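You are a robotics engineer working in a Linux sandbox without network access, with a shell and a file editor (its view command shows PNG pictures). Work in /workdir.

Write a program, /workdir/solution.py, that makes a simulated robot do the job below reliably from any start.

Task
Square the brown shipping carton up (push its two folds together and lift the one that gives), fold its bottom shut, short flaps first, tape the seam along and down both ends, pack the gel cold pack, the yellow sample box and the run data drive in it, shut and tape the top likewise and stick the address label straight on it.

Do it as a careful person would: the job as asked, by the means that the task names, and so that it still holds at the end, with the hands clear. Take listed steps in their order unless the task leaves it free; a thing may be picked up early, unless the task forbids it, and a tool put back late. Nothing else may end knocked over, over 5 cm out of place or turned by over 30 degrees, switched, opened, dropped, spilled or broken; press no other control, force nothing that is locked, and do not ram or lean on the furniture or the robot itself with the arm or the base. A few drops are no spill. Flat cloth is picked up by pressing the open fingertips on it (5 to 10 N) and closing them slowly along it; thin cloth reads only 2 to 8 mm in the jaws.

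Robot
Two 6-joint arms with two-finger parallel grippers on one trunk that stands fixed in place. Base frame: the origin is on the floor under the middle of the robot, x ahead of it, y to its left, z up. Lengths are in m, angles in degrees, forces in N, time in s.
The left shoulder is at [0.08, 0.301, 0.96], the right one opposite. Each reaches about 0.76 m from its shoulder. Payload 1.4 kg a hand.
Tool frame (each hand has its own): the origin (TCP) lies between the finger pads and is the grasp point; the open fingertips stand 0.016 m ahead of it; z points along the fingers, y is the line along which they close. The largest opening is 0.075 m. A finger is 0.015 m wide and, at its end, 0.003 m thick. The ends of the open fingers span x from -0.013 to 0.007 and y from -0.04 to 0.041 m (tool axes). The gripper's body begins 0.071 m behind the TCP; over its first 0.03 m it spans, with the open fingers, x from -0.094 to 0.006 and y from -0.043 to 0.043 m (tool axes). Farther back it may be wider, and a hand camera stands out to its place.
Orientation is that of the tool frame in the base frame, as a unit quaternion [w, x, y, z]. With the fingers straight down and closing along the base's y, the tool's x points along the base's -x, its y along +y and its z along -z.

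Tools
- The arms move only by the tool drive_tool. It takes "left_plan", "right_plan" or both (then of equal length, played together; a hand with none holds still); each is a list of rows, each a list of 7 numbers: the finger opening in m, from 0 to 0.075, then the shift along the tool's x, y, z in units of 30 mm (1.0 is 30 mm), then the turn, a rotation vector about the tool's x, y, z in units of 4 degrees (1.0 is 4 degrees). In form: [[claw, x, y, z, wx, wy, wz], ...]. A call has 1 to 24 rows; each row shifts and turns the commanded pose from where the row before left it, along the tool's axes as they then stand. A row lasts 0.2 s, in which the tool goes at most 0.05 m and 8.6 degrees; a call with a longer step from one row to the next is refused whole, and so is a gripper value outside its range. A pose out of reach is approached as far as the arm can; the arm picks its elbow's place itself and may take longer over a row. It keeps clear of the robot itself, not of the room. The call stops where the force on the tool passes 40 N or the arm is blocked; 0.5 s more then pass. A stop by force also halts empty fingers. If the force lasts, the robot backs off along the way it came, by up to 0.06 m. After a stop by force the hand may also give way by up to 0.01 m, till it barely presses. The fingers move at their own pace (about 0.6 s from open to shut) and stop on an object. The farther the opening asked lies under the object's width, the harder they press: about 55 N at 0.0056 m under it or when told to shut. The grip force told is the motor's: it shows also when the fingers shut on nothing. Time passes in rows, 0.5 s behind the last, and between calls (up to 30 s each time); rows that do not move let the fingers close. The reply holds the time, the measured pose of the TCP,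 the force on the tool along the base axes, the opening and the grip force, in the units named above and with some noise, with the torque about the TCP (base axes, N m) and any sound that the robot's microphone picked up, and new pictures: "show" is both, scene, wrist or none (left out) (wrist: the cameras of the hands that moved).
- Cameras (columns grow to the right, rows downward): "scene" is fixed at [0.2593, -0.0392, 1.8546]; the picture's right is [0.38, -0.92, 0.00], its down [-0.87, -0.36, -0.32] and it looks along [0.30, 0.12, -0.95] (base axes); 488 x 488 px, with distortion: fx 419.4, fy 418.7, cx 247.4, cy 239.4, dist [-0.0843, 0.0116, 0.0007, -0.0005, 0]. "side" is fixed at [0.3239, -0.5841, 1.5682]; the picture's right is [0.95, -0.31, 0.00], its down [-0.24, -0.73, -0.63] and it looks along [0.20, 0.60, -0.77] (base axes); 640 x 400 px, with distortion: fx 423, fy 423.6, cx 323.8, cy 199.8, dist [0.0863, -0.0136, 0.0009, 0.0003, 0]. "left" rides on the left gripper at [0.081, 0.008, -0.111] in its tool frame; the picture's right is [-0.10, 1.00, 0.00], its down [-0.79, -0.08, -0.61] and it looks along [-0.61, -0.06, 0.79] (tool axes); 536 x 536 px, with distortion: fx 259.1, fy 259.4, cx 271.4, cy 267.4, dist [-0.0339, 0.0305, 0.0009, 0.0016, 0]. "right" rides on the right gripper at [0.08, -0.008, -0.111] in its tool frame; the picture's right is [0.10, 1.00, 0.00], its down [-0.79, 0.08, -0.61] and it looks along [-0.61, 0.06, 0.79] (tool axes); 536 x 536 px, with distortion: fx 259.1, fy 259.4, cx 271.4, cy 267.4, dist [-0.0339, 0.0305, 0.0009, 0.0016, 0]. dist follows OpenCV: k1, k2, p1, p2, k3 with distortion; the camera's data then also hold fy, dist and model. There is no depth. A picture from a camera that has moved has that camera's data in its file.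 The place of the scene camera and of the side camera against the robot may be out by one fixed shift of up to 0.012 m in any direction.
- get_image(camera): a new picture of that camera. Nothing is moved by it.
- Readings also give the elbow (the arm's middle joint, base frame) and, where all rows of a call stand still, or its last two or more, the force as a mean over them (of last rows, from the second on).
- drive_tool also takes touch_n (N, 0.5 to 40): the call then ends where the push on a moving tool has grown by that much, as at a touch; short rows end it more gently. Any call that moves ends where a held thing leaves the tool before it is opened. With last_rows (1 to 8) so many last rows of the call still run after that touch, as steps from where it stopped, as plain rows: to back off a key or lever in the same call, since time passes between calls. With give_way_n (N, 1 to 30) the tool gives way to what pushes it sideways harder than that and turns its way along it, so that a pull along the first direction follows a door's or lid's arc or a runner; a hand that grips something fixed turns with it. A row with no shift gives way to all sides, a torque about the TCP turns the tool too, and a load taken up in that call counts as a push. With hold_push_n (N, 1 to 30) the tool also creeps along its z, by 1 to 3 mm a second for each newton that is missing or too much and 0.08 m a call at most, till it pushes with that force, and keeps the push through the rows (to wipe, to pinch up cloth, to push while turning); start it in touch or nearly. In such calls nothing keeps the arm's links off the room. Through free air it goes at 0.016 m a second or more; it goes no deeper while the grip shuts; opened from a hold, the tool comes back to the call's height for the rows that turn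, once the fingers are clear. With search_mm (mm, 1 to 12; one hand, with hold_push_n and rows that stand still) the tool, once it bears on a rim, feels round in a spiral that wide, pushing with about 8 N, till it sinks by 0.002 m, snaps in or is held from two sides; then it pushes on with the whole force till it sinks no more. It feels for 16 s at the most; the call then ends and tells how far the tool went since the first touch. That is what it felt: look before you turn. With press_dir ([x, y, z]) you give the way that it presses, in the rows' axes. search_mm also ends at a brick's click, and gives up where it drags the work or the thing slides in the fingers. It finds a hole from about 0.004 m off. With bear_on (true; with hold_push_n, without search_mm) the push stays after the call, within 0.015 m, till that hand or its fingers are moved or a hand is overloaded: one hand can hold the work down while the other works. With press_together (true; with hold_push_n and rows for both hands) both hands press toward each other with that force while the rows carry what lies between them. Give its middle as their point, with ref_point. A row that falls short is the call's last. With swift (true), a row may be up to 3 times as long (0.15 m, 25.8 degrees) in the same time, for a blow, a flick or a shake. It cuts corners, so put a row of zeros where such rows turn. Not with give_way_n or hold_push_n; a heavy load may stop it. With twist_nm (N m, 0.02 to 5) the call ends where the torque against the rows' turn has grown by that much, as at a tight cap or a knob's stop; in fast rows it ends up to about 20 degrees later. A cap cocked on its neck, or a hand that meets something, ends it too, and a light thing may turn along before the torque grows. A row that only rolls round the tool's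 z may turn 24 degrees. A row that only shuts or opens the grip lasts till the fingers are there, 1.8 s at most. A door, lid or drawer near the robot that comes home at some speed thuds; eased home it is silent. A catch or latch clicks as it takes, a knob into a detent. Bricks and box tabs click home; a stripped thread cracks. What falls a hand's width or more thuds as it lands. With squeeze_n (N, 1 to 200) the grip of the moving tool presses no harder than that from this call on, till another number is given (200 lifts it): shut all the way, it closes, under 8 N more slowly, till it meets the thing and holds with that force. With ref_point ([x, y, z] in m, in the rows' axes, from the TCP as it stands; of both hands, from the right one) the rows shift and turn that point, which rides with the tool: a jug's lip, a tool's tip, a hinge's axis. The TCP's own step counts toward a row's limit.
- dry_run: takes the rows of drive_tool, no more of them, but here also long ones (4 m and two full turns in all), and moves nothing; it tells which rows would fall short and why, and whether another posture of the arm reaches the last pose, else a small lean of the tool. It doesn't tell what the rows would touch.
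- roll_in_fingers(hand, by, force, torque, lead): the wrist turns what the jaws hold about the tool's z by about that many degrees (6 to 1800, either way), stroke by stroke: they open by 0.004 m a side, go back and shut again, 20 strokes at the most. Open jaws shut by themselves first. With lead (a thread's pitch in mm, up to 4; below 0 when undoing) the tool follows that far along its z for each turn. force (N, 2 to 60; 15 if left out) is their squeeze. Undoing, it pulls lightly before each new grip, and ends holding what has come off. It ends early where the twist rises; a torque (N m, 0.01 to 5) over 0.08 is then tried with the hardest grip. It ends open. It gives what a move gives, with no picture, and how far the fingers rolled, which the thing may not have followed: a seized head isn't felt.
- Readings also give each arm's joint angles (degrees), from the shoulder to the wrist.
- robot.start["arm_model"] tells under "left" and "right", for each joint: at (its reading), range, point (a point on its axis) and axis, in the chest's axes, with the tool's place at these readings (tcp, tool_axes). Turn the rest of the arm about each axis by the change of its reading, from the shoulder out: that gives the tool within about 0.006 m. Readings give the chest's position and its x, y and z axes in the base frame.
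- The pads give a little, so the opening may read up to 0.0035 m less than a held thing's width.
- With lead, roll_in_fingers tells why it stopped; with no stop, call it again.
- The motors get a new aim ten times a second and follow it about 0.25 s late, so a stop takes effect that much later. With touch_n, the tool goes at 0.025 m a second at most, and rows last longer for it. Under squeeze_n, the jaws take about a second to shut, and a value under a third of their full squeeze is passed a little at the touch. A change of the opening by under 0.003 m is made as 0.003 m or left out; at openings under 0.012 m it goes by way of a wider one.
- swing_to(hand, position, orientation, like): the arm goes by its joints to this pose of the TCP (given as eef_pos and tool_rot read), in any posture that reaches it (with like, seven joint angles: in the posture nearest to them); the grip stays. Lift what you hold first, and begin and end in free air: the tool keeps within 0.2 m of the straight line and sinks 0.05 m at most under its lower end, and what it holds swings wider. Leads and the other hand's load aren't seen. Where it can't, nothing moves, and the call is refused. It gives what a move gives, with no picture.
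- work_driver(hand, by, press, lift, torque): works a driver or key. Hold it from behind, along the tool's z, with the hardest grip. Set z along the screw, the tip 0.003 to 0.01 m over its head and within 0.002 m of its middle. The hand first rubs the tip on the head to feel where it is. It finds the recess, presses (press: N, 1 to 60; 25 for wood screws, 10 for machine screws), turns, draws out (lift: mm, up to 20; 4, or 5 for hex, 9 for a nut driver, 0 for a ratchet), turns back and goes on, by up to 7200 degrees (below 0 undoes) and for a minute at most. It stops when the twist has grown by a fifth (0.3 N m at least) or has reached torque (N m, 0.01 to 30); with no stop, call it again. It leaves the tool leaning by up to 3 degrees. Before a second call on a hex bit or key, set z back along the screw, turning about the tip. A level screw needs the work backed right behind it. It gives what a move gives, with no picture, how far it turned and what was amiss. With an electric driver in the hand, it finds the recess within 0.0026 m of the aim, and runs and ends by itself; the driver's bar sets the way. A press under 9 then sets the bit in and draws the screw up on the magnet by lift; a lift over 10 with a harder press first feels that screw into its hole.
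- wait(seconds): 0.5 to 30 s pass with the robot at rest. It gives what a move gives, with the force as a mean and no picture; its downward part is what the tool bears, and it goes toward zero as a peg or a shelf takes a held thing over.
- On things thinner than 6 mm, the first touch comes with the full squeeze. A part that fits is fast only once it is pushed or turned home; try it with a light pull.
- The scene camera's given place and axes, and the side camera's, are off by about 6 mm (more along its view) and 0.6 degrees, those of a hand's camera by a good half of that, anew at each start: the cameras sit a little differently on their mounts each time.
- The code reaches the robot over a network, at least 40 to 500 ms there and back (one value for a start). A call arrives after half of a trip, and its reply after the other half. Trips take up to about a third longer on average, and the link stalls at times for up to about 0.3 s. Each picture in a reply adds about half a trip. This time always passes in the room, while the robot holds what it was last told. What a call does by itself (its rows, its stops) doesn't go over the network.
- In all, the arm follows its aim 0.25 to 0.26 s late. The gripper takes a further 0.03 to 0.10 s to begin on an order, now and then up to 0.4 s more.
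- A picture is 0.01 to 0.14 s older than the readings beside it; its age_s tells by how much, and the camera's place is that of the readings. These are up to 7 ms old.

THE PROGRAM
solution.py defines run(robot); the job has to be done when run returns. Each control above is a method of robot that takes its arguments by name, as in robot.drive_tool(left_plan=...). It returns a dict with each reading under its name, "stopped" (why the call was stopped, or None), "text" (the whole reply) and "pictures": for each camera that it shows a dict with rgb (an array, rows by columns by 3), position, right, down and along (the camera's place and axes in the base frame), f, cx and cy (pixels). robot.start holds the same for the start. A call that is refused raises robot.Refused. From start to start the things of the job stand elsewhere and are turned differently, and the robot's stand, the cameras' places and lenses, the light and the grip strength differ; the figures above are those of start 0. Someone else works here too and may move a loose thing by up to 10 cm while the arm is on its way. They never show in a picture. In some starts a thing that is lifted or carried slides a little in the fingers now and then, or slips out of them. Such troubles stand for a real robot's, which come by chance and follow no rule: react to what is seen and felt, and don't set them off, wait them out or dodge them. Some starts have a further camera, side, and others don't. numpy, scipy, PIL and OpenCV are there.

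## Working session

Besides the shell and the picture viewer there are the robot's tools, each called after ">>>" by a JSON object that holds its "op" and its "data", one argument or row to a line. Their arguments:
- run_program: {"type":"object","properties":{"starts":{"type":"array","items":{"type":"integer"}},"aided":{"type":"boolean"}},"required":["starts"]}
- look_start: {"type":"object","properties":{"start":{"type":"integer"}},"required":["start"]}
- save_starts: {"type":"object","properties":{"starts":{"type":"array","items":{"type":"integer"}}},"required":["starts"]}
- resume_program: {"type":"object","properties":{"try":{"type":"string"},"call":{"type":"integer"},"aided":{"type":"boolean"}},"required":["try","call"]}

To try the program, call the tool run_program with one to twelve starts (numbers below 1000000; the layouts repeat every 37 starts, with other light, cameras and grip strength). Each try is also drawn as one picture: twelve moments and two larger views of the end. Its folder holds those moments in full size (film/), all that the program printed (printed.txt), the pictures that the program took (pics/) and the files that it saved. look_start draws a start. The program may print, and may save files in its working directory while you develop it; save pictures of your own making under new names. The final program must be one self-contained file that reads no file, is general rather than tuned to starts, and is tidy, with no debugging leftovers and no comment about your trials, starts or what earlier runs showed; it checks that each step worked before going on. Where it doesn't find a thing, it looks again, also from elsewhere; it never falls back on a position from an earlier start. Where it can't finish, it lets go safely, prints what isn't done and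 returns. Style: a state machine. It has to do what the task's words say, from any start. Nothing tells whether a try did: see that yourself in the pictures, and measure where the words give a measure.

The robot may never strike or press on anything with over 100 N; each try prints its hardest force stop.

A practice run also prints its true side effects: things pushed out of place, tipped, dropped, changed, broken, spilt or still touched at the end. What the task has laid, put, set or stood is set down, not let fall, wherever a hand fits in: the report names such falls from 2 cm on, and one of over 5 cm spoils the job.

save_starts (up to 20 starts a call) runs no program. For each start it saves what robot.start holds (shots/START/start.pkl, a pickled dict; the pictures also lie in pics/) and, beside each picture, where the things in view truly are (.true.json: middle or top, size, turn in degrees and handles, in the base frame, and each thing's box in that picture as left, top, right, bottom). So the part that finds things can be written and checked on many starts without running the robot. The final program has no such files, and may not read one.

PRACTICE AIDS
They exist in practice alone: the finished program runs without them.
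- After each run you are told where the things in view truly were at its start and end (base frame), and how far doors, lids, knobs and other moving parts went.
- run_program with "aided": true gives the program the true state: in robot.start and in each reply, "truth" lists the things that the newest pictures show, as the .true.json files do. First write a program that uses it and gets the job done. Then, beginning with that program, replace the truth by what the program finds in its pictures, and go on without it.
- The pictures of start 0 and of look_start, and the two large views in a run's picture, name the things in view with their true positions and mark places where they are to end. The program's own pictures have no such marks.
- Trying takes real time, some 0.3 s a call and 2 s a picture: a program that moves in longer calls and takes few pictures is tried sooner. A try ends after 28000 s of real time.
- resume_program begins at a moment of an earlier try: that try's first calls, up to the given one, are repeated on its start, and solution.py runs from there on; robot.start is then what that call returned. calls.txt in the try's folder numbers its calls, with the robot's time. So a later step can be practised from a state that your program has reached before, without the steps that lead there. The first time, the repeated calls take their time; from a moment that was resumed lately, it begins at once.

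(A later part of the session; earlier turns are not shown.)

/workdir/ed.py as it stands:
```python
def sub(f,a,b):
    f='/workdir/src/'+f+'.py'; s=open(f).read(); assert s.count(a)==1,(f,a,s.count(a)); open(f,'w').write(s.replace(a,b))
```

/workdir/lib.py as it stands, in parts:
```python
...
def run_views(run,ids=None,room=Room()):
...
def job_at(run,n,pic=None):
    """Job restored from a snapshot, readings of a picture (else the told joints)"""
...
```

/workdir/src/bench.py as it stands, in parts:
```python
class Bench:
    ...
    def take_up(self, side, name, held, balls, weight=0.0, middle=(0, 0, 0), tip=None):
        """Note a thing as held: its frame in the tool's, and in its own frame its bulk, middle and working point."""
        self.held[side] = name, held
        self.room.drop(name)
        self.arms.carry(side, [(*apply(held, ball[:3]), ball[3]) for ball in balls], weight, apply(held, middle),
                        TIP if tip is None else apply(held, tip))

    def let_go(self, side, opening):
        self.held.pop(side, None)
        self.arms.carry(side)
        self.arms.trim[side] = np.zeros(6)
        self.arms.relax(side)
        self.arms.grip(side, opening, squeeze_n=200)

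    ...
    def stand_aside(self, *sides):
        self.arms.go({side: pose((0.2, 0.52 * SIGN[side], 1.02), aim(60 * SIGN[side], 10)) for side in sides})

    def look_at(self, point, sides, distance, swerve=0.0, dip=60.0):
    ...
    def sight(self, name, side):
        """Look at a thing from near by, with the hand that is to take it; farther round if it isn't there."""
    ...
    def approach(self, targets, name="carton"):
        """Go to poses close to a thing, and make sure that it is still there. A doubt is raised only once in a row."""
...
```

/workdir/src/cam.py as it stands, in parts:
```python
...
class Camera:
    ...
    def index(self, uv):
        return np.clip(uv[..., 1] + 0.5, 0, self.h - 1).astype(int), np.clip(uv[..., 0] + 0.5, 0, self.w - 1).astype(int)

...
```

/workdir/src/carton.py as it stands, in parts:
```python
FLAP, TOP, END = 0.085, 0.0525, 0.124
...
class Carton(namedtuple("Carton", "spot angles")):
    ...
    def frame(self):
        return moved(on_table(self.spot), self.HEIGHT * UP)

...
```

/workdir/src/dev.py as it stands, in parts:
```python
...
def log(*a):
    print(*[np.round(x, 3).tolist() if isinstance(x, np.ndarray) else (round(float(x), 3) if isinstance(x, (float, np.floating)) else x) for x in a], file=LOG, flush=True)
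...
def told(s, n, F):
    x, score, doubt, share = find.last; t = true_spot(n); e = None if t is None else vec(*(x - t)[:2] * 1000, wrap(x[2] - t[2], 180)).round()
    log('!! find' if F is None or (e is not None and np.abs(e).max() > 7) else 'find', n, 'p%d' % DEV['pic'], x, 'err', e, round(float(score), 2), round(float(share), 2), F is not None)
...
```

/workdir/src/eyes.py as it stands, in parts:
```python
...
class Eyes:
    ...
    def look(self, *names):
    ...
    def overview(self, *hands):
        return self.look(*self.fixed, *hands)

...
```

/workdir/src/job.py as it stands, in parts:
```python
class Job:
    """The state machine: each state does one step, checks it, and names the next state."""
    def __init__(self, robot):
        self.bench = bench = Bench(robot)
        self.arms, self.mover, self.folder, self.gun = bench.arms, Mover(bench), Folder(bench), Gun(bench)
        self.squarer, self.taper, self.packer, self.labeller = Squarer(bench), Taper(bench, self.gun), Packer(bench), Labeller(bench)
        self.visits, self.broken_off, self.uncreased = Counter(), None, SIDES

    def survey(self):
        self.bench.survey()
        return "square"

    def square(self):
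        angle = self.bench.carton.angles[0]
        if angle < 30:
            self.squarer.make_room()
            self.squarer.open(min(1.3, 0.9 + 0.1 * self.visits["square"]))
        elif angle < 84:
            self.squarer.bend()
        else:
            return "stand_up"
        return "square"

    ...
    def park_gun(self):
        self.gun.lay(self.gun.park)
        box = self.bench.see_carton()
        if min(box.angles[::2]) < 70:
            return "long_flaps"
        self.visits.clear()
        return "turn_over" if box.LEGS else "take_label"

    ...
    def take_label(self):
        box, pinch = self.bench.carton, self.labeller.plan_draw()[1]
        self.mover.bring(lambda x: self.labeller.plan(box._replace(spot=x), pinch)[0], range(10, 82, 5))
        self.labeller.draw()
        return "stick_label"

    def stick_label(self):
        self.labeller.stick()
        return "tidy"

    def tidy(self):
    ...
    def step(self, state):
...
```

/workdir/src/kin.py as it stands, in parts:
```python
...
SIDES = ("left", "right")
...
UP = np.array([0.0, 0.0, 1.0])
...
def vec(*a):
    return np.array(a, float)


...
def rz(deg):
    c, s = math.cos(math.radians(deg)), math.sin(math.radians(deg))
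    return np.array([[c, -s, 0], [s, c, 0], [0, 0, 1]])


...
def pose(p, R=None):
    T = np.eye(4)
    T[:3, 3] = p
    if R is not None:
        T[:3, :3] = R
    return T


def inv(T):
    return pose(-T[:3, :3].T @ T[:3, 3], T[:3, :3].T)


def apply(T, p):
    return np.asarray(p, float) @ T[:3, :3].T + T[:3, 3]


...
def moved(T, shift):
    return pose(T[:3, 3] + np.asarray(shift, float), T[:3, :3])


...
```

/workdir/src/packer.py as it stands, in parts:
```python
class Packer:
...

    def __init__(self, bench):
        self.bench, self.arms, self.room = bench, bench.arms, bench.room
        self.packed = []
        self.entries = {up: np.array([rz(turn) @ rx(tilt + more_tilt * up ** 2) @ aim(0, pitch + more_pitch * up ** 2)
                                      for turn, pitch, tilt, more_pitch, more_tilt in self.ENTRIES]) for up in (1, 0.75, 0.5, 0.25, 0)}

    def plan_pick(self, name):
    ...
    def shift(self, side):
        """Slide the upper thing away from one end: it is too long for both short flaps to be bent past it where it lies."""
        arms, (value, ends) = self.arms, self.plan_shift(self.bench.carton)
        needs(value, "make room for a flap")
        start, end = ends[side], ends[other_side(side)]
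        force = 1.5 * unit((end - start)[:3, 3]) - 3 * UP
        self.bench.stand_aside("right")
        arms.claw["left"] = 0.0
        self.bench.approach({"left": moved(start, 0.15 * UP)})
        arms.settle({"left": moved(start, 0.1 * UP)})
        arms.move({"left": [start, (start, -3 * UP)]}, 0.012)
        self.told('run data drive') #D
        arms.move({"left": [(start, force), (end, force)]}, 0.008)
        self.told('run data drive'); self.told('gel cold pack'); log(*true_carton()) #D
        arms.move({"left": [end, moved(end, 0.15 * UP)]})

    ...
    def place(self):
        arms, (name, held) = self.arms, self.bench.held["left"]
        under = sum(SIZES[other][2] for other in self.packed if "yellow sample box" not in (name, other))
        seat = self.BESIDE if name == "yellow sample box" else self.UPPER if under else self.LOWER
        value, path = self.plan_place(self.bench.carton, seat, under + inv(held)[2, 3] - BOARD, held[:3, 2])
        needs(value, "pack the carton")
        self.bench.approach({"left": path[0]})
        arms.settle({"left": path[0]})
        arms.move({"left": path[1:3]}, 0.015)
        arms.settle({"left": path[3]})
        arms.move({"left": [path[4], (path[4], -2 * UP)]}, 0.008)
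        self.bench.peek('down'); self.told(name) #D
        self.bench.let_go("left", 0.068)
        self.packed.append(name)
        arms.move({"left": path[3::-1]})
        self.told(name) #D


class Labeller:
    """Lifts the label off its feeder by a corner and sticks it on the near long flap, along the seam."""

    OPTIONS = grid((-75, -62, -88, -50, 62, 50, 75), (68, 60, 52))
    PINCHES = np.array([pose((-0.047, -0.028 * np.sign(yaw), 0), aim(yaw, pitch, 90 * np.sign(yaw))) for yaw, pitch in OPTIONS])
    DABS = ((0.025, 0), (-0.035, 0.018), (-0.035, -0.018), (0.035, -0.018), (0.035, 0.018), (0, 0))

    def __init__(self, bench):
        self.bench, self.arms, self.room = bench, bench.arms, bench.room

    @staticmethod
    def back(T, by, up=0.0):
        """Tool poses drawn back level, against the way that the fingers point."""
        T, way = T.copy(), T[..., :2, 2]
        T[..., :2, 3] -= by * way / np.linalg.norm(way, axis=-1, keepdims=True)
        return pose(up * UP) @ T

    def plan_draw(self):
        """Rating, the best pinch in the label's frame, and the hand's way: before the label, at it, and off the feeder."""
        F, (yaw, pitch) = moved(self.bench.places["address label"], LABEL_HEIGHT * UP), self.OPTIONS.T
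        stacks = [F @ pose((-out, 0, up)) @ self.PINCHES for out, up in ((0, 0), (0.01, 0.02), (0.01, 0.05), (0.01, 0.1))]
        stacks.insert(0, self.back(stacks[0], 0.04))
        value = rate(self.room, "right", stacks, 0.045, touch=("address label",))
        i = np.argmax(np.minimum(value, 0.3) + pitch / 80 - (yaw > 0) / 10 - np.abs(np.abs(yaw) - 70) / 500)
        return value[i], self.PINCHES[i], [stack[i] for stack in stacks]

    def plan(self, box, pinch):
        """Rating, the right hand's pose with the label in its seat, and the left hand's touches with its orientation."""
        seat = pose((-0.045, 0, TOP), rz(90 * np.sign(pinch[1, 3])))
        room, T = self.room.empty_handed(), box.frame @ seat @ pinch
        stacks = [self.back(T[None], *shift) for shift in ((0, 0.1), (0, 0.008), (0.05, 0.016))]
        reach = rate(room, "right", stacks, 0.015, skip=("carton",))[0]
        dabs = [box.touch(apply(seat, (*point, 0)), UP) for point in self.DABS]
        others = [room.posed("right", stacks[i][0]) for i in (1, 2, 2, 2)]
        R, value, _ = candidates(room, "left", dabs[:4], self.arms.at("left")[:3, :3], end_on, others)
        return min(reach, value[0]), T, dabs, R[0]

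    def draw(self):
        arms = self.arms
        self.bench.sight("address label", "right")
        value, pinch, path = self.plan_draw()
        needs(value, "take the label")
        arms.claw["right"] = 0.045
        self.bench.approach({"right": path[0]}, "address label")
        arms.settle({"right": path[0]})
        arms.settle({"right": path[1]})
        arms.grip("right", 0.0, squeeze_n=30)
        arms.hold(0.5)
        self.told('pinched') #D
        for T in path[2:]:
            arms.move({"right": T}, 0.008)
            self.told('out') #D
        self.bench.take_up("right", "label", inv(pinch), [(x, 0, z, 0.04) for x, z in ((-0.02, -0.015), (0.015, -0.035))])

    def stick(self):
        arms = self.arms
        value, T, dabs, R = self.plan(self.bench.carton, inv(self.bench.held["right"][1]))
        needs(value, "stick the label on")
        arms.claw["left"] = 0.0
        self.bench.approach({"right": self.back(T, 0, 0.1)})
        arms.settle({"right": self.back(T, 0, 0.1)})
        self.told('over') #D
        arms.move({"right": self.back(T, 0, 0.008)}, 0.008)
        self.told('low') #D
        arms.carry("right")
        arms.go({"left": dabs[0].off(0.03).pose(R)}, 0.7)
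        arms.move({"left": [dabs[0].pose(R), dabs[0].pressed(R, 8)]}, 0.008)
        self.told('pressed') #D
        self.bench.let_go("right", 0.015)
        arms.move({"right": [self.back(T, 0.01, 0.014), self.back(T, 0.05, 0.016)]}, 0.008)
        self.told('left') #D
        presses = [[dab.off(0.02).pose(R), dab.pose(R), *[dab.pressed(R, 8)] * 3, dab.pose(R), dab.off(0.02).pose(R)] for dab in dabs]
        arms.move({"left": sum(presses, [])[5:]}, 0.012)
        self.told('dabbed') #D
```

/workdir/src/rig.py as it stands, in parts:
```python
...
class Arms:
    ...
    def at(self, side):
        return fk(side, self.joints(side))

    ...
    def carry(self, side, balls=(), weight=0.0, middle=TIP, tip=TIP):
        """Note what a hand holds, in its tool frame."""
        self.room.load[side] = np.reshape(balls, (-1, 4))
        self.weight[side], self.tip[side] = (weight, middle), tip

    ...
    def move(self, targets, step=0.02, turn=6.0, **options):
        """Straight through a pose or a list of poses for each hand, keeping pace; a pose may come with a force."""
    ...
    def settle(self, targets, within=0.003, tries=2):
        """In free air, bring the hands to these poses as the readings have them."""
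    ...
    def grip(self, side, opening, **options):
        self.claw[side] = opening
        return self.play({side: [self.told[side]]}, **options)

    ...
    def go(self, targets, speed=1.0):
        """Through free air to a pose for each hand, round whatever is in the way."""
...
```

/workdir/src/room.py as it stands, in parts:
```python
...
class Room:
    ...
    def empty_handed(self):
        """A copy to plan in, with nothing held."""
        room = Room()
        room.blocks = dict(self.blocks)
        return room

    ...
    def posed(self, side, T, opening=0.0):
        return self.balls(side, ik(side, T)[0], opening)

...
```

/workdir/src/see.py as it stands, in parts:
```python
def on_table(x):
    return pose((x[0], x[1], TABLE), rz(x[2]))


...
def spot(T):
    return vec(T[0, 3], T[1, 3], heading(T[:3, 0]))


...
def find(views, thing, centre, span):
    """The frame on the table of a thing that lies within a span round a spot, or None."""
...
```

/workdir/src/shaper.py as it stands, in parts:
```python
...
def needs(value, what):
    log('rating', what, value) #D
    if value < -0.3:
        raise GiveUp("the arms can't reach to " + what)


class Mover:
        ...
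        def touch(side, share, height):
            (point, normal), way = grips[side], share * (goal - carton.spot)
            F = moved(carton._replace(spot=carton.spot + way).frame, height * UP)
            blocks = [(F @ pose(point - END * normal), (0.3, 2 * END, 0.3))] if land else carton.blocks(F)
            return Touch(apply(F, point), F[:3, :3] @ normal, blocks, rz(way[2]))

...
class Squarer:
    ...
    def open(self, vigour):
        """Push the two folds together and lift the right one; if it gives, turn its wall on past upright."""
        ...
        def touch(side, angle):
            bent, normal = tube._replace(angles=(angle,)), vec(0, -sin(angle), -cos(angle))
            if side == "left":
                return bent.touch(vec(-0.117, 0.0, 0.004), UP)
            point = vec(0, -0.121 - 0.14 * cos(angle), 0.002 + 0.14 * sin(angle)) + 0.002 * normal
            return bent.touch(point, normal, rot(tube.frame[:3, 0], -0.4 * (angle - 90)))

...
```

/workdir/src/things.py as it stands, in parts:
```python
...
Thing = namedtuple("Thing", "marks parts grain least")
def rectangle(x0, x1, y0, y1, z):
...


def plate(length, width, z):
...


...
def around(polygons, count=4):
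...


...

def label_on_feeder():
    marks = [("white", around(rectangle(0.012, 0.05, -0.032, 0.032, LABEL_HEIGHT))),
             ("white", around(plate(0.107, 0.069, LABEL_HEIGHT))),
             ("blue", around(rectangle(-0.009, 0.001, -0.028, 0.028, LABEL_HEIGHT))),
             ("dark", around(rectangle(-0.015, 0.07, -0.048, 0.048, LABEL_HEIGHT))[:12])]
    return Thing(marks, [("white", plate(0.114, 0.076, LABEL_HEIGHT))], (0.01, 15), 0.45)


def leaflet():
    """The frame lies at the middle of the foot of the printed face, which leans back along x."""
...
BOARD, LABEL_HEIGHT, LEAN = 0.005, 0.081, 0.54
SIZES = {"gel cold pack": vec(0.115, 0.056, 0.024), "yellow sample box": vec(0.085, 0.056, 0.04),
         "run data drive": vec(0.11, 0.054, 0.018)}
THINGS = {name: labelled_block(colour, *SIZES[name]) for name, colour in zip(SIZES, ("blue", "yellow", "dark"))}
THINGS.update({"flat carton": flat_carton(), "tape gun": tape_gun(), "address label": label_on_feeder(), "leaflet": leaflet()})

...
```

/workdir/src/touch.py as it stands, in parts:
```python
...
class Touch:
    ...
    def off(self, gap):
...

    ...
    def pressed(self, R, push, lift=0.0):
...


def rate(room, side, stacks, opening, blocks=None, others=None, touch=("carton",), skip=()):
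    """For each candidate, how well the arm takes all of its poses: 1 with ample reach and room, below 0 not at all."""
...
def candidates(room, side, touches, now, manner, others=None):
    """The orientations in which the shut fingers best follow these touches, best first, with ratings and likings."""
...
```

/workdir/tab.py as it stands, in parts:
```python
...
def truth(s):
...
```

```bash
cd /workdir && cat ed.py d.sh b.sh && cat > /tmp/e.py <<'E'
from ed import sub
s=open('src/packer.py').read()
i=s.index('    def plan(self, box, pinch):')
s=s[:i]+'''    @staticmethod
    def seat(pinch):
        return pose((-0.042, 0, TOP), rz(90 * np.sign(pinch[1, 3])))

    def plan(self, box, pinch):
        """Rating, the right hand's pose with the label in its seat, and the left hand's touches with its orientation."""
        room, T = self.room.empty_handed(), box.frame @ self.seat(pinch) @ pinch
        stacks = [self.back(T[None], *shift) for shift in ((0, 0.1), (0, 0.008), (0.05, 0.016))]
        reach = rate(room, "right", stacks, 0.015, skip=("carton",))[0]
        dabs = [box.touch(apply(self.seat(pinch), (*point, 0)), UP) for point in self.DABS]
        others = [room.posed("right", stacks[i][0]) for i in (1, 2, 2, 2)]
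        R, value, _ = candidates(room, "left", dabs[:4], self.arms.at("left")[:3, :3], end_on, others)
        return min(reach, value[0]), T, dabs, R[0]

    def hold(self, pinch):
        self.pinch = pinch
        self.bench.take_up("right", "label", inv(pinch), [(x, 0, z, 0.04) for x, z in ((-0.02, -0.015), (0.015, -0.035))])

    def draw(self):
        """Lift the label till it comes off, at which it turns a little about the pinched corner."""
        arms = self.arms
        self.bench.sight("address label", "right")
        value, pinch, path = self.plan_draw()
        needs(value, "take the label")
        arms.claw["right"] = 0.045
        self.bench.approach({"right": path[0]}, "address label")
        arms.settle({"right": path[0]})
        arms.settle({"right": path[1]})
        arms.grip("right", 0.0, squeeze_n=30)
        arms.hold(0.5)
        self.told('pinched') #D
        for T in path[2:]:
            arms.move({"right": T}, 0.008)
        self.told('out') #D
        self.hold(pose(pinch[:3, 3], rz(-4 * np.sign(pinch[1, 3])) @ pinch[:3, :3]))

    def on_feeder(self):
        place = spot(self.bench.places["address label"])
        return find(self.bench.eyes.overview(), THINGS["address label"], place, vec(0.03, 0.03, 20)) is not None

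    def on_carton(self):
        """The frame in which the label lies on the carton, against that of its seat, or None."""
        seat = self.bench.carton.frame @ self.seat(self.pinch)
        for swerve, dip in ((0, 60), (30, 50)):
            views = self.bench.look_at(seat[:3, 3], ["left"], 0.3, swerve, dip) + self.bench.eyes.overview()
            F = find(views, THINGS["laid label"], spot(seat), vec(0.03, 0.03, 30))
            log('label seen', F is not None and spot(inv(seat) @ F), find.last[1], find.last[3]); self.told('true') #D
            if F is not None:
                return inv(on_table(spot(seat))) @ F
        return None

    def lay(self, slack):
        """Let the hanging label down on its seat; it holds only once it is pressed. Lift it again if it lies askew."""
        arms, (value, T, _, _) = self.arms, self.plan(self.bench.carton, self.pinch)
        needs(value, "stick the label on")
        arms.claw["right"] = 0.0
        self.bench.approach({"right": self.back(T, 0, 0.1)})
        arms.settle({"right": self.back(T, 0, 0.1)})
        arms.move({"right": self.back(T, 0, 0.008)}, 0.008)
        arms.carry("right")
        miss = self.on_carton()
        if miss is not None and (np.abs(spot(miss)) < slack * vec(0.02, 0.006, 3)).all():
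            return True
        arms.move({"right": self.back(T, 0, 0.1)}, 0.008)
        self.hold(self.pinch if miss is None else inv(miss) @ self.pinch)
        return False

    def stick(self):
        """Hold the label down with the left hand while the right one leaves it, then press it on all over."""
        arms, (_, T, dabs, R) = self.arms, self.plan(self.bench.carton, self.pinch)
        arms.claw["left"] = 0.0
        arms.go({"left": dabs[0].off(0.03).pose(R)}, 0.7)
        arms.move({"left": [dabs[0].pose(R), dabs[0].pressed(R, 8)]}, 0.008)
        if "right" in self.bench.held:
            self.bench.let_go("right", 0.015)
            arms.move({"right": [self.back(T, 0.01, 0.014), self.back(T, 0.05, 0.016)]}, 0.008)
        presses = [[dab.off(0.02).pose(R), dab.pose(R), *[dab.pressed(R, 8)] * 3, dab.pose(R), dab.off(0.02).pose(R)] for dab in dabs]
        arms.move({"left": sum(presses, [])[5:]}, 0.012)
'''
open('src/packer.py','w').write(s)
sub('packer','''    def __init__(self, bench):
        self.bench, self.arms, self.room = bench, bench.arms, bench.room

    @staticmethod
    def back''','''    def __init__(self, bench):
        self.bench, self.arms, self.room = bench, bench.arms, bench.room
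        self.pinch = None

    @staticmethod
    def back''')
sub('things','''def label_on_feeder():
    marks = [("white", around(rectangle(0.012, 0.05, -0.032, 0.032, LABEL_HEIGHT))),
             ("white", around(plate(0.107, 0.069, LABEL_HEIGHT))),
             ("blue", around(rectangle(-0.009, 0.001, -0.028, 0.028, LABEL_HEIGHT))),
             ("dark", around(rectangle(-0.015, 0.07, -0.048, 0.048, LABEL_HEIGHT))[:12])]
    return Thing(marks, [("white", plate(0.114, 0.076, LABEL_HEIGHT))], (0.01, 15), 0.45)''','''def address_label(height, ground):
    marks = [("white", around(rectangle(0.012, 0.05, -0.032, 0.032, height))), ("white", around(plate(0.107, 0.069, height))),
             ("blue", around(rectangle(-0.009, 0.001, -0.028, 0.028, height))),
             (ground, around(rectangle(-0.015, 0.07, -0.048, 0.048, height))[:12])]
    return Thing(marks, [("white", plate(0.114, 0.076, height))], (0.01, 15), 0.45)''')
sub('things','''"address label": label_on_feeder(), "leaflet": leaflet()})''','''"leaflet": leaflet(),
               "address label": address_label(LABEL_HEIGHT, "dark"), "laid label": address_label(0.105, "card")})''')
sub('job','''        return "stick_label"

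    def stick_label(self):
        self.labeller.stick()
        return "tidy"
''','''        return "lay_label"

    def lay_label(self):
        if self.labeller.lay(1.2 ** (self.visits["lay_label"] - 1)):
            return "stick_label"
        if not self.labeller.on_feeder():
            return "lay_label"
        self.bench.let_go("right", 0.045)
        return "take_label"

    def stick_label(self):
        self.labeller.stick()
        if self.labeller.on_carton() is None:
            self.labeller.hold(self.labeller.pinch)
            return "lay_label"
        self.tick_off("stick the label on")
        return "tidy"
''')
sub('job','''        self.visits, self.broken_off, self.uncreased = Counter(), None, SIDES
''','''        self.visits, self.broken_off, self.uncreased = Counter(), None, SIDES
        self.to_do = ["square the carton up", "shut and tape its bottom", *("pack the " + name for name in SIZES),
                      "shut and tape its top", "stick the label on", "put the tape gun back"]

    def tick_off(self, part):
        if part in self.to_do:
            self.to_do.remove(part)
            self.visits.clear()
''')
sub('job','''        else:
            return "stand_up"''','''        else:
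            self.tick_off("square the carton up")
            return "stand_up"''')
sub('job','''        self.visits.clear()
        return "turn_over" if''','''        self.tick_off("shut and tape its " + ("bottom" if box.LEGS else "top"))
        return "turn_over" if''')
sub('job','''        self.visits.clear()
        return "pack" if''','''        self.tick_off("pack the " + packer.packed[-1])
        return "pack" if''')
sub('job','''        self.bench.stand_aside("right")
        return "done"''','''        self.tick_off("put the tape gun back")
        self.bench.stand_aside("right")
        return "done"''')
open('src/job.py','a').write('''
    def give_up(self):
        """Set down whatever is held and leave with open hands, as far as each of these can still be done."""
        for act in (self.bench.withdraw, self.packer.put_back, self.tidy, *(lambda side=side: self.bench.let_go(side, 0.075) for side in SIDES)):
            try:
                act()
            except (GiveUp, Again, self.arms.robot.Refused) as reason:
                print("While letting go:", reason)


def run(robot):
    job, state = Job(robot), "survey"
    try:
        while state != "done":
            state = job.step(state)
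        print("The carton is packed, taped and labelled.")
    except (GiveUp, robot.Refused) as reason:
        job.give_up()
        print("Stopped because %s. Not done: %s." % (reason, ", ".join(job.to_do) or "nothing"))
''')
sub('packer','''        self.told(name) #D


class Labeller''','''        self.told(name) #D

    def put_back(self):
        if "left" in self.bench.held:
            name, held = self.bench.held["left"]
            T = self.bench.places[name] @ inv(held)
            self.arms.go({"left": moved(T, 0.07 * UP)})
            self.arms.move({"left": T}, 0.012)
            self.bench.let_go("left", 0.075)
            self.arms.move({"left": moved(T, 0.07 * UP)})


class Labeller''')
E
PYTHONPATH=. python3 /tmp/e.py; cat src/taper.py
```

```text
def sub(f,a,b):
    f='/workdir/src/'+f+'.py'; s=open(f).read(); assert s.count(a)==1,(f,a,s.count(a)); open(f,'w').write(s.replace(a,b))
#!/bin/bash
# d.sh [-r RUN@CALL] "python kwargs for dev_run"
cd /workdir; S=None
if [ "$1" = -r ]; then S=$(python3 -c "
import glob,zlib,base64;r,n='$2'.split('@');print(repr(base64.b64encode(zlib.compress(open(sorted(glob.glob('runs/%s*/s%04d_*.pk'%(r,int(n))),key=__import__('os').path.getmtime)[-1],'rb').read())).decode()))"); shift 2; fi
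printf '\ndef run(robot): dev_run(robot, %s, %s)\n' "$S" "$1" > /tmp/run.py; ./b.sh $2 /tmp/run.py
#!/bin/sh
# b.sh [extra files]: dev build with logging
cd /workdir/src; cat $(cat order) dev.py > ../solution.py; cd ..; [ $# -gt 0 ] && cat "$@" >> solution.py; python3 -m py_compile solution.py


# In the frame of the gun's handle: balls that fill the gun, its roller, and two ways to hold it. The hand reaches
# the gun where it lies only the natural way, and can point it down only when holding it the other way round.
GUN_BALLS = np.array([(-0.045, 0, 0, 0.022), (0, 0, 0, 0.02), (0.05, 0, 0, 0.025), (0.19, -0.008, 0, 0.032),
                      (0.228, -0.028, 0.011, 0.019), (0.228, -0.028, -0.011, 0.019)]
                     + [(0.13 + 0.025 * cos(a), 0.027 + 0.025 * sin(a), 0, 0.033) for a in range(0, 360, 72)])
ROLLER, ROLLER_RADIUS = vec(0.236, -0.033, 0), 0.012
NATURAL = pose((0.012, 0, -0.008), axes((0, 0, -1), (-1, 0, 0)))
REVERSED = pose((0.03, 0, -0.008), axes((0, 0, -1), (1, 0, 0)))


class Gun:
    """Takes the tape gun up and lays it down with the right hand."""

    LEANS = (0, 7, -7, 14, -14, 20, -20)

    def __init__(self, bench):
        self.bench, self.arms, self.room = bench, bench.arms, bench.room
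        self.home = self.park = None

    @staticmethod
    def hold(F, grasp, lean):
        return F @ pose((0, 0, 0.034 + abs(sin(lean)) * (0.08 if lean < 0 else 0.03)), rx(lean)) @ grasp

    def ratings(self, F, grasp):
        """For each lean of the hand, how well it gets at the gun in each of these frames."""
        stacks = [[pose(z * UP) @ self.hold(F, grasp, lean) for z in (0, 0.07)] for lean in self.LEANS]
        return np.array([rate(self.room, "right", stack, 0.05, touch=(), skip=("table", "tape gun", "tool board")) - abs(lean) / 60
                         for stack, lean in zip(stacks, self.LEANS)])

    def find_park(self):
        """A place on the tool board, far from the work, where the gun can be held both ways."""
        board = self.bench.places["tool board"]
        spots = grid(np.arange(0, 0.21, 0.012), np.arange(-0.07, 0.22, 0.012), np.r_[-110:-35:6, 50:125:6])
        shape = np.array([(x + r * cos(a), y + r * sin(a), 0) for x, y, _, r in GUN_BALLS for a in range(0, 360, 60)])
        left = (shape @ spins(2, spots[:, 2]).transpose(0, 2, 1))[..., 1].max(1) + spots[:, 1]
        spots = np.array([spot(board @ F) for F in frames(spots)])
        value = np.min([self.ratings(frames(spots), grasp).max(0) for grasp in (NATURAL, REVERSED)], 0)
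        value = np.minimum(value, self.bench.floor_room(spots, shape, 0, ("tape gun", "tool board")) / 0.015)
        best = np.argmax(value - 4 * np.maximum(left - 0.2, 0))
        log('park', spots[best], value[best], left[best]) #D
        self.home, self.park = self.bench.places["tape gun"], on_table(spots[best])

    def take(self, grasp):
        arms, F = self.arms, self.bench.sight("tape gun", "right")
        ratings = self.ratings(F[None], grasp)
        needs(ratings.max(), "take the tape gun")
        T = F @ pose((0, 0, 0.034), rx(self.LEANS[ratings.argmax()])) @ grasp
        arms.claw["right"] = 0.05
        self.bench.approach({"right": moved(T, 0.07 * UP)}, "tape gun")
        arms.settle({"right": moved(T, 0.045 * UP)})
        arms.settle({"right": T})
        arms.grip("right", 0.0, squeeze_n=200)
        log('gun width', arms.width('right')) #D
        if not 0.016 < arms.width("right") < 0.03:
            arms.grip("right", 0.05)
            raise Again("the tape gun wasn't gripped")
        self.bench.take_up("right", "tape gun", inv(grasp), GUN_BALLS, 4.3, (0.11, 0.005, 0), ROLLER)
        arms.move({"right": moved(T, 0.08 * UP)}, 0.012)

    def in_hand(self):
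        return "right" in self.bench.held

    def lay(self, F):
        """Lay the gun down in a frame on the table; if it lies elsewhere, it is taken up first."""
        if not self.in_hand():
            ends = np.array([self.bench.places["tape gun"], F])
            self.take(max((NATURAL, REVERSED), key=lambda grasp: self.ratings(ends, grasp).max(0).min()))
        arms, grasp = self.arms, inv(self.bench.held["right"][1])
        T = self.hold(F, grasp, self.LEANS[self.ratings(F[None], grasp).argmax()])
        arms.go({"right": moved(T, 0.08 * UP)}, 0.7)
        arms.settle({"right": moved(T, 0.025 * UP)}, 0.005)
        arms.move({"right": moved(T, -0.004 * UP)}, 0.006)
        self.bench.let_go("right", 0.05)
        self.bench.note("tape gun", F)
        arms.move({"right": moved(arms.at("right"), 0.07 * UP)})


class Taper:
    """Lays one strip from the right end wall over the seam and down the left one, the left hand holding the carton."""

    WALL, DOWN, PRESS = END + ROLLER_RADIUS, -0.058, 5.0
    FIRST = [(tilt, 0) for tilt in (-30, -18, -7)]
    LAST = [(60, 0), (54, 0), (54, 6), (54, 12)]
    RISE = [(-WALL - 0.015, DOWN), (-WALL, 0.014), (-0.05, 0.012)]
    FALL = [(0.12, 0.012), (WALL + 0.005, 0.014), (WALL, DOWN)]
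    HEARD = {"right end": 2, "seam": 7, "left end": 2}

    def __init__(self, bench, gun):
        self.bench, self.arms, self.room, self.gun = bench, bench.arms, bench.room, gun
        self.rips, self.passes = Counter(), Counter()

    @staticmethod
    def gun_at(B, y, z, tilt, skew):
        """The tool pose that has the roller so far along the seam and so high over the top."""
        return B @ pose((0, y, TOP + z), ry(skew) @ rx(-tilt) @ axes((-1, 0, 0), (0, 0, -1))) @ pose(-ROLLER) @ REVERSED

    @staticmethod
    def seam(first, last):
        """The roller's way over most of the top, while the gun swings from its first lean to its last."""
        return [(-0.06 + 0.178 * t, 0.012, *(first + (last * (1, 0.5) - first) * t)) for t in np.linspace(0, 1, 7)]

    def armed(self):
        """The room as it is with the gun in the hand."""
        room = self.room.empty_handed()
        room.drop("tape gun", "carton")
        room.load["right"] = np.column_stack([apply(inv(REVERSED), GUN_BALLS[:, :3]), GUN_BALLS[:, 3]])
        return room

    def reach(self, B, path, leans):
        """For each way to lean the gun, how well it follows a path in each of these frames of the carton."""
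        return np.array([rate(self.armed(), "right", [self.gun_at(B, *point, *lean) for point in path], 0.022, skip=("table",)) - 0.05 * i
                         for i, lean in enumerate(leans)])

    def limits(self, spots):
        B = frames(spots) @ pose(self.bench.carton.HEIGHT * UP)
        return np.minimum(self.reach(B, self.RISE, self.FIRST).max(0), self.reach(B, self.FALL, self.LAST).max(0))

    def plan(self, box):
        """Rating, the gun's leans at both ends, the left hand's pose on both flaps, and its touch beside the seam."""
        room, B, box = self.armed(), box.frame, box._replace(angles=(90,) * 4)
        values, leans, guns = [], [], []
        for path, options in ((self.RISE, self.FIRST), (self.FALL, self.LAST)):
            ratings = self.reach(B[None], path, options)
            values.append(ratings.max())
            leans.append(np.array(options[ratings.argmax()], float))
            guns.append([room.posed("right", self.gun_at(B, *point, *leans[-1]), 0.022) for point in path])
        options = grid((0.08, 0.05, 0.02), range(-15, 61, 15), (-20, 0, 20), (0, 180))
        clamps = np.array([B @ tip_at((0, y, TOP + 0.003), aim(yaw - 90, pitch, roll)) for y, pitch, yaw, roll in options])
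        ratings = rate(room, "left", [pose(0.09 * UP) @ clamps, clamps, clamps], 0.07, [box.blocks()] * 3, guns[0])
        clamp = np.argmax(ratings + options[:, 0] - np.abs(options[:, 1] - 15) / 400 - np.abs(options[:, 2]) / 200)
        stay = box.touch(vec(0.066, 0.015, TOP), UP)
        passing = [room.posed("right", self.gun_at(B, *point), 0.022) for point in self.seam(*leans)[:5:2]]
        R, value, _ = candidates(room, "left", [stay] * 6, clamps[clamp][:3, :3], cornered, guns[1] + passing)
        return min(*values, ratings[clamp], value[0]), leans, clamps[clamp], (stay, R[0])

    def tape(self):
        """One pass. True once the tape has been heard to run off the roll all along each face."""
        arms, box, B = self.arms, self.bench.carton, self.bench.carton.frame
        value, (first, last), clamp, (stay, R) = self.plan(box)
        needs(value, "tape the carton")
        along = B[:3, 1]
        arms.claw["left"] = 0.07
        self.bench.approach({"left": moved(clamp, 0.09 * UP), "right": self.gun_at(B, -self.WALL - 0.025, self.DOWN, *first)})
        self.shut(clamp)
        self.bench.note_carton(box._replace(angles=(90,) * 4))
        self.roll("right end", [(-self.WALL, z, *first) for z in (self.DOWN, -0.035, -0.012)], along)
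        self.skip([(-self.WALL - 0.004, 0.0, *first), (-self.WALL - 0.002, 0.017, *first), (-0.118, 0.017, *first)])
        self.roll("seam", [(y, 0.012, *first) for y in (-0.118, -0.09, -0.06)], -UP)
        arms.move({"left": [clamp, moved(clamp, 0.04 * UP)]})
        arms.claw["left"] = 0.0
        arms.go({"left": stay.off(0.025).pose(R)}, 0.7)
        arms.move({"left": [stay.pose(R), stay.pressed(R, 8)]}, 0.01)
        self.roll("seam", self.seam(first, last), -UP)
        self.skip([(0.125, 0.017, *last), (self.WALL + 0.005, 0.012, *last), (self.WALL + 0.005, -0.012, *last)])
        arms.move({"left": (stay.pose(R), 2.5 * along - 17 * UP)}, 0.01)
        self.roll("left end", [(self.WALL, z, *last) for z in (-0.012, -0.035, self.DOWN)], -along)
        arms.move({"right": self.gun_at(B, self.WALL + 0.02, self.DOWN, *last)}, 0.01)
        arms.move({"left": [stay.pose(R), stay.off(0.04).pose(R)]}, 0.012)
        log('rips', dict(self.rips)) #D
        self.passes[box.LEGS] += 1
        return self.passes[box.LEGS] == 3 or all(self.rips[box.LEGS, face] >= steps for face, steps in self.HEARD.items())

    def shut(self, clamp):
        """Press both long flaps down with the open fingers of the left hand."""
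        for height in (0.07, 0.05, 0.035, 0.02, 0.005, -0.006, -0.006, -0.006):
            self.arms.follow({"left": moved(clamp, height * UP)}, 22)
            self.bench.peek(height, height < 0) #D
        if self.arms.left_over({"left": clamp})["left"][2] < -0.015:
            self.arms.move({"left": moved(clamp, 0.09 * UP)})
            raise Again("the long flaps wouldn't shut")

    def roll(self, face, path, way):
        """Press the roller on a face and run it along a path."""
        arms, B = self.arms, self.bench.carton.frame
        for point in [path[0], *path, path[-1]]:
            arms.heard.clear()
            astray = arms.push({"right": self.gun_at(B, *point)}, {"right": way}, self.PRESS, self.PRESS)["right"]
            self.rips[self.bench.carton.LEGS, face] += any("rip" in sound for sound in arms.heard)
            if abs(astray) > 0.025:
                arms.move({"right": moved(self.gun_at(B, *point), -0.03 * way), "left": moved(arms.at("left"), 0.07 * UP)})
                raise Again("the tape gun missed the carton")
            self.bench.peek('roll %.3f %.3f %d: %d' % (*point[:3], len(arms.heard))) #D
        arms.push({"right": self.gun_at(B, *path[-1])}, {"right": way}, 0, 0)

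    def skip(self, path):
        """Take the roller along a path without pressing."""
        stages = [self.gun_at(self.bench.carton.frame, *point) for point in path]
        self.arms.move({"right": stages}, 0.01)
        self.arms.settle({"right": stages[-1]}, 0.004, 1)
        self.bench.peek('skip %.3f %.3f' % path[-1][:2]) #D
```

```bash
cd /workdir && cat > /tmp/e.py <<'E'
from ed import sub
sub('job','''        self.gun.lay(self.gun.home)
        self.tick_off("put the tape gun back")
        self.bench.stand_aside("right")
        return "done"''','''        if not self.gun.put_back():
            return "tidy"
        self.tick_off("put the tape gun back")
        self.bench.stand_aside("right")
        return "done"''')
sub('taper','''        arms.move({"right": moved(arms.at("right"), 0.07 * UP)})

''','''        arms.move({"right": moved(arms.at("right"), 0.07 * UP)})

    def put_back(self):
        """True if the gun then lies where it was first taken from."""
        if self.home is None:
            return True
        self.lay(self.home)
        return (np.abs(spot(inv(self.home) @ self.bench.sight("tape gun", "right"))) < (0.02, 0.02, 10)).all()

''')
sub('dev',"""if tag not in ('pinched', 'out') else b.places['address label']""","""if tag not in ('pinched', 'out') else b.places['address label']""")
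sub('dev',"b = s.bench; b.eyes.look('right', b.eyes.fixed[-1]); t","b = s.bench; tag == 'true' or b.eyes.look(b.eyes.fixed[-1]); t")
sub('dev',"b.eyes.look('left', 'scene'); t","b.eyes.look('left'); t")
E
PYTHONPATH=. python3 /tmp/e.py; cat > /tmp/t.py <<'E'
from lib import *
job=job_at('076',716,286)
seat=job.bench.carton.frame@Labeller.seat(inv(job.bench.held['right'][1]))
for ids in ([292],[300],[301],[300,301],[270,271]):
    V=run_views('076',ids)
    F=find(V,THINGS['laid label'],spot(seat),vec(.03,.03,30)); print(ids,F is not None and spot(inv(seat)@F),find.last[1:])
for ids in ([273],[274],[286],[287],[300],[301]):
    V=run_views('076',ids)
    F=find(V,THINGS['address label'],spot(job.bench.places['address label']),vec(.03,.03,20)); print(ids,F is not None,find.last[1:])
E
./p /tmp/t.py; cat lay.py | head -20
```

```text
[292] [0.014 0.008 6.16 ] (np.float64(0.48588387134360456), array([0.003, 0.003, 3.216]), np.float64(1.0))
[300] False (np.float64(0.4227844938292316), array([0.003, 0.003, 3.068]), np.float64(1.0))
[301] [0.013 0.008 5.052] (np.float64(0.6312157218417149), array([0.001, 0.001, 1.774]), np.float64(1.0))
[300, 301] [0.013 0.009 4.52 ] (np.float64(0.5706932764905776), array([0.001, 0.001, 1.611]), np.float64(1.0))
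[270, 271] False (np.float64(0.14915007135321184), array([0.006, 0.006, 5.211]), np.float64(0.109375))
[273] True (np.float64(0.47074448519911394), array([0.001, 0.005, 3.018]), np.float64(1.0))
[274] True (np.float64(0.522030664596259), array([0.002, 0.001, 2.009]), np.float64(1.0))
[286] False (np.float64(0.34997801659397243), array([0.008, 0.007, 5.782]), np.float64(0.46153846153846156))
[287] False (np.float64(0.3471650283099052), array([0.002, 0.002, 2.694]), np.float64(0.65625))
[300] False (np.float64(0.33933568945302117), array([0.007, 0.009, 5.919]), np.float64(0.21428571428571427))
[301] False (np.float64(0.4051733939791482), array([0.003, 0.006, 4.998]), np.float64(0.4666666666666667))
import sys; sys.path.insert(0,'/workdir')
import numpy as np, math, cv2
from tab import truth
from PIL import Image
S=330
def draw(s):
    t={k.replace('brown shipping carton ',''):v for k,v in truth(s).items()}
    im=np.full((int(0.75*S),int(1.35*S),3),255,np.uint8)
    px=lambda p:(int((0.75-p[1])*S),int((0.8-p[0])*S))
    def rect(c,sx,sy,yaw,col,th=1):
        R=np.array([[math.cos(math.radians(yaw)),-math.sin(math.radians(yaw))],[math.sin(math.radians(yaw)),math.cos(math.radians(yaw))]])
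        P=[px(np.array(c[:2])+R@np.array([a*sx/2,b*sy/2])) for a,b in((1,1),(1,-1),(-1,-1),(-1,1))]
        cv2.polylines(im,[np.array(P)],True,col,th) if th>0 else cv2.fillPoly(im,[np.array(P)],col)
    for k,v in t.items():
        if 'size' in v and 'centre' in v and k not in('brown shipping carton',): rect(v['centre'],v['size'][0],v['size'][1],v['yaw'],(0,0,255) if 'gun' in k else (90,90,90))
    n=[k for k in ('back wall','left wall','right wall') if k in t][0]; w=t[n]; a=-np.array(w['axis']); yaw=math.degrees(math.atan2(a[1],a[0])); ey=np.array([-a[1],a[0]])
    rect(np.array(w['centre'][:2])+{'back wall':0.085,'left wall':-0.12,'right wall':0.12}[n]*ey,0.27,0.41,yaw,(220,130,0),2)
    for y in(.3,-.3): cv2.circle(im,px((0.06,y)),8,(255,0,0),-1)
    cv2.drawMarker(im,px((0.4,0)),(0,160,0),0,10); cv2.putText(im,str(s),(4,18),0,0.6,(0,0,0),2); cv2.rectangle(im,(0,0),(im.shape[1]-1,im.shape[0]-1),(0,0,0))
    return im
```

```bash
cd /workdir && cat > /tmp/e.py <<'E'
from ed import sub
sub('things','def address_label(height, ground):','def address_label(height, ground, least):')
sub('things','(0.01, 15), 0.45)','(0.01, 15), least)')
sub('things','address_label(LABEL_HEIGHT, "dark")','address_label(LABEL_HEIGHT, "dark", 0.45)')
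sub('things','address_label(0.105, "card")','address_label(0.105, "card", 0.3)')
sub('packer','''        self.hold(self.pinch if miss is None else inv(miss) @ self.pinch)
''','''        self.hold(self.pinch if miss is None else inv(miss) @ self.pinch)
        if miss is None and self.on_feeder():
            self.bench.let_go("right", 0.045)
''')
sub('job','''        if not self.labeller.on_feeder():
            return "lay_label"
        self.bench.let_go("right", 0.045)
        return "take_label"
''','''        return "lay_label" if "right" in self.bench.held else "take_label"
''')
E
PYTHONPATH=. python3 /tmp/e.py; ./d.sh "again=4, most=5"; cp -r src old/src_c12a
```

```text
(no output)
```

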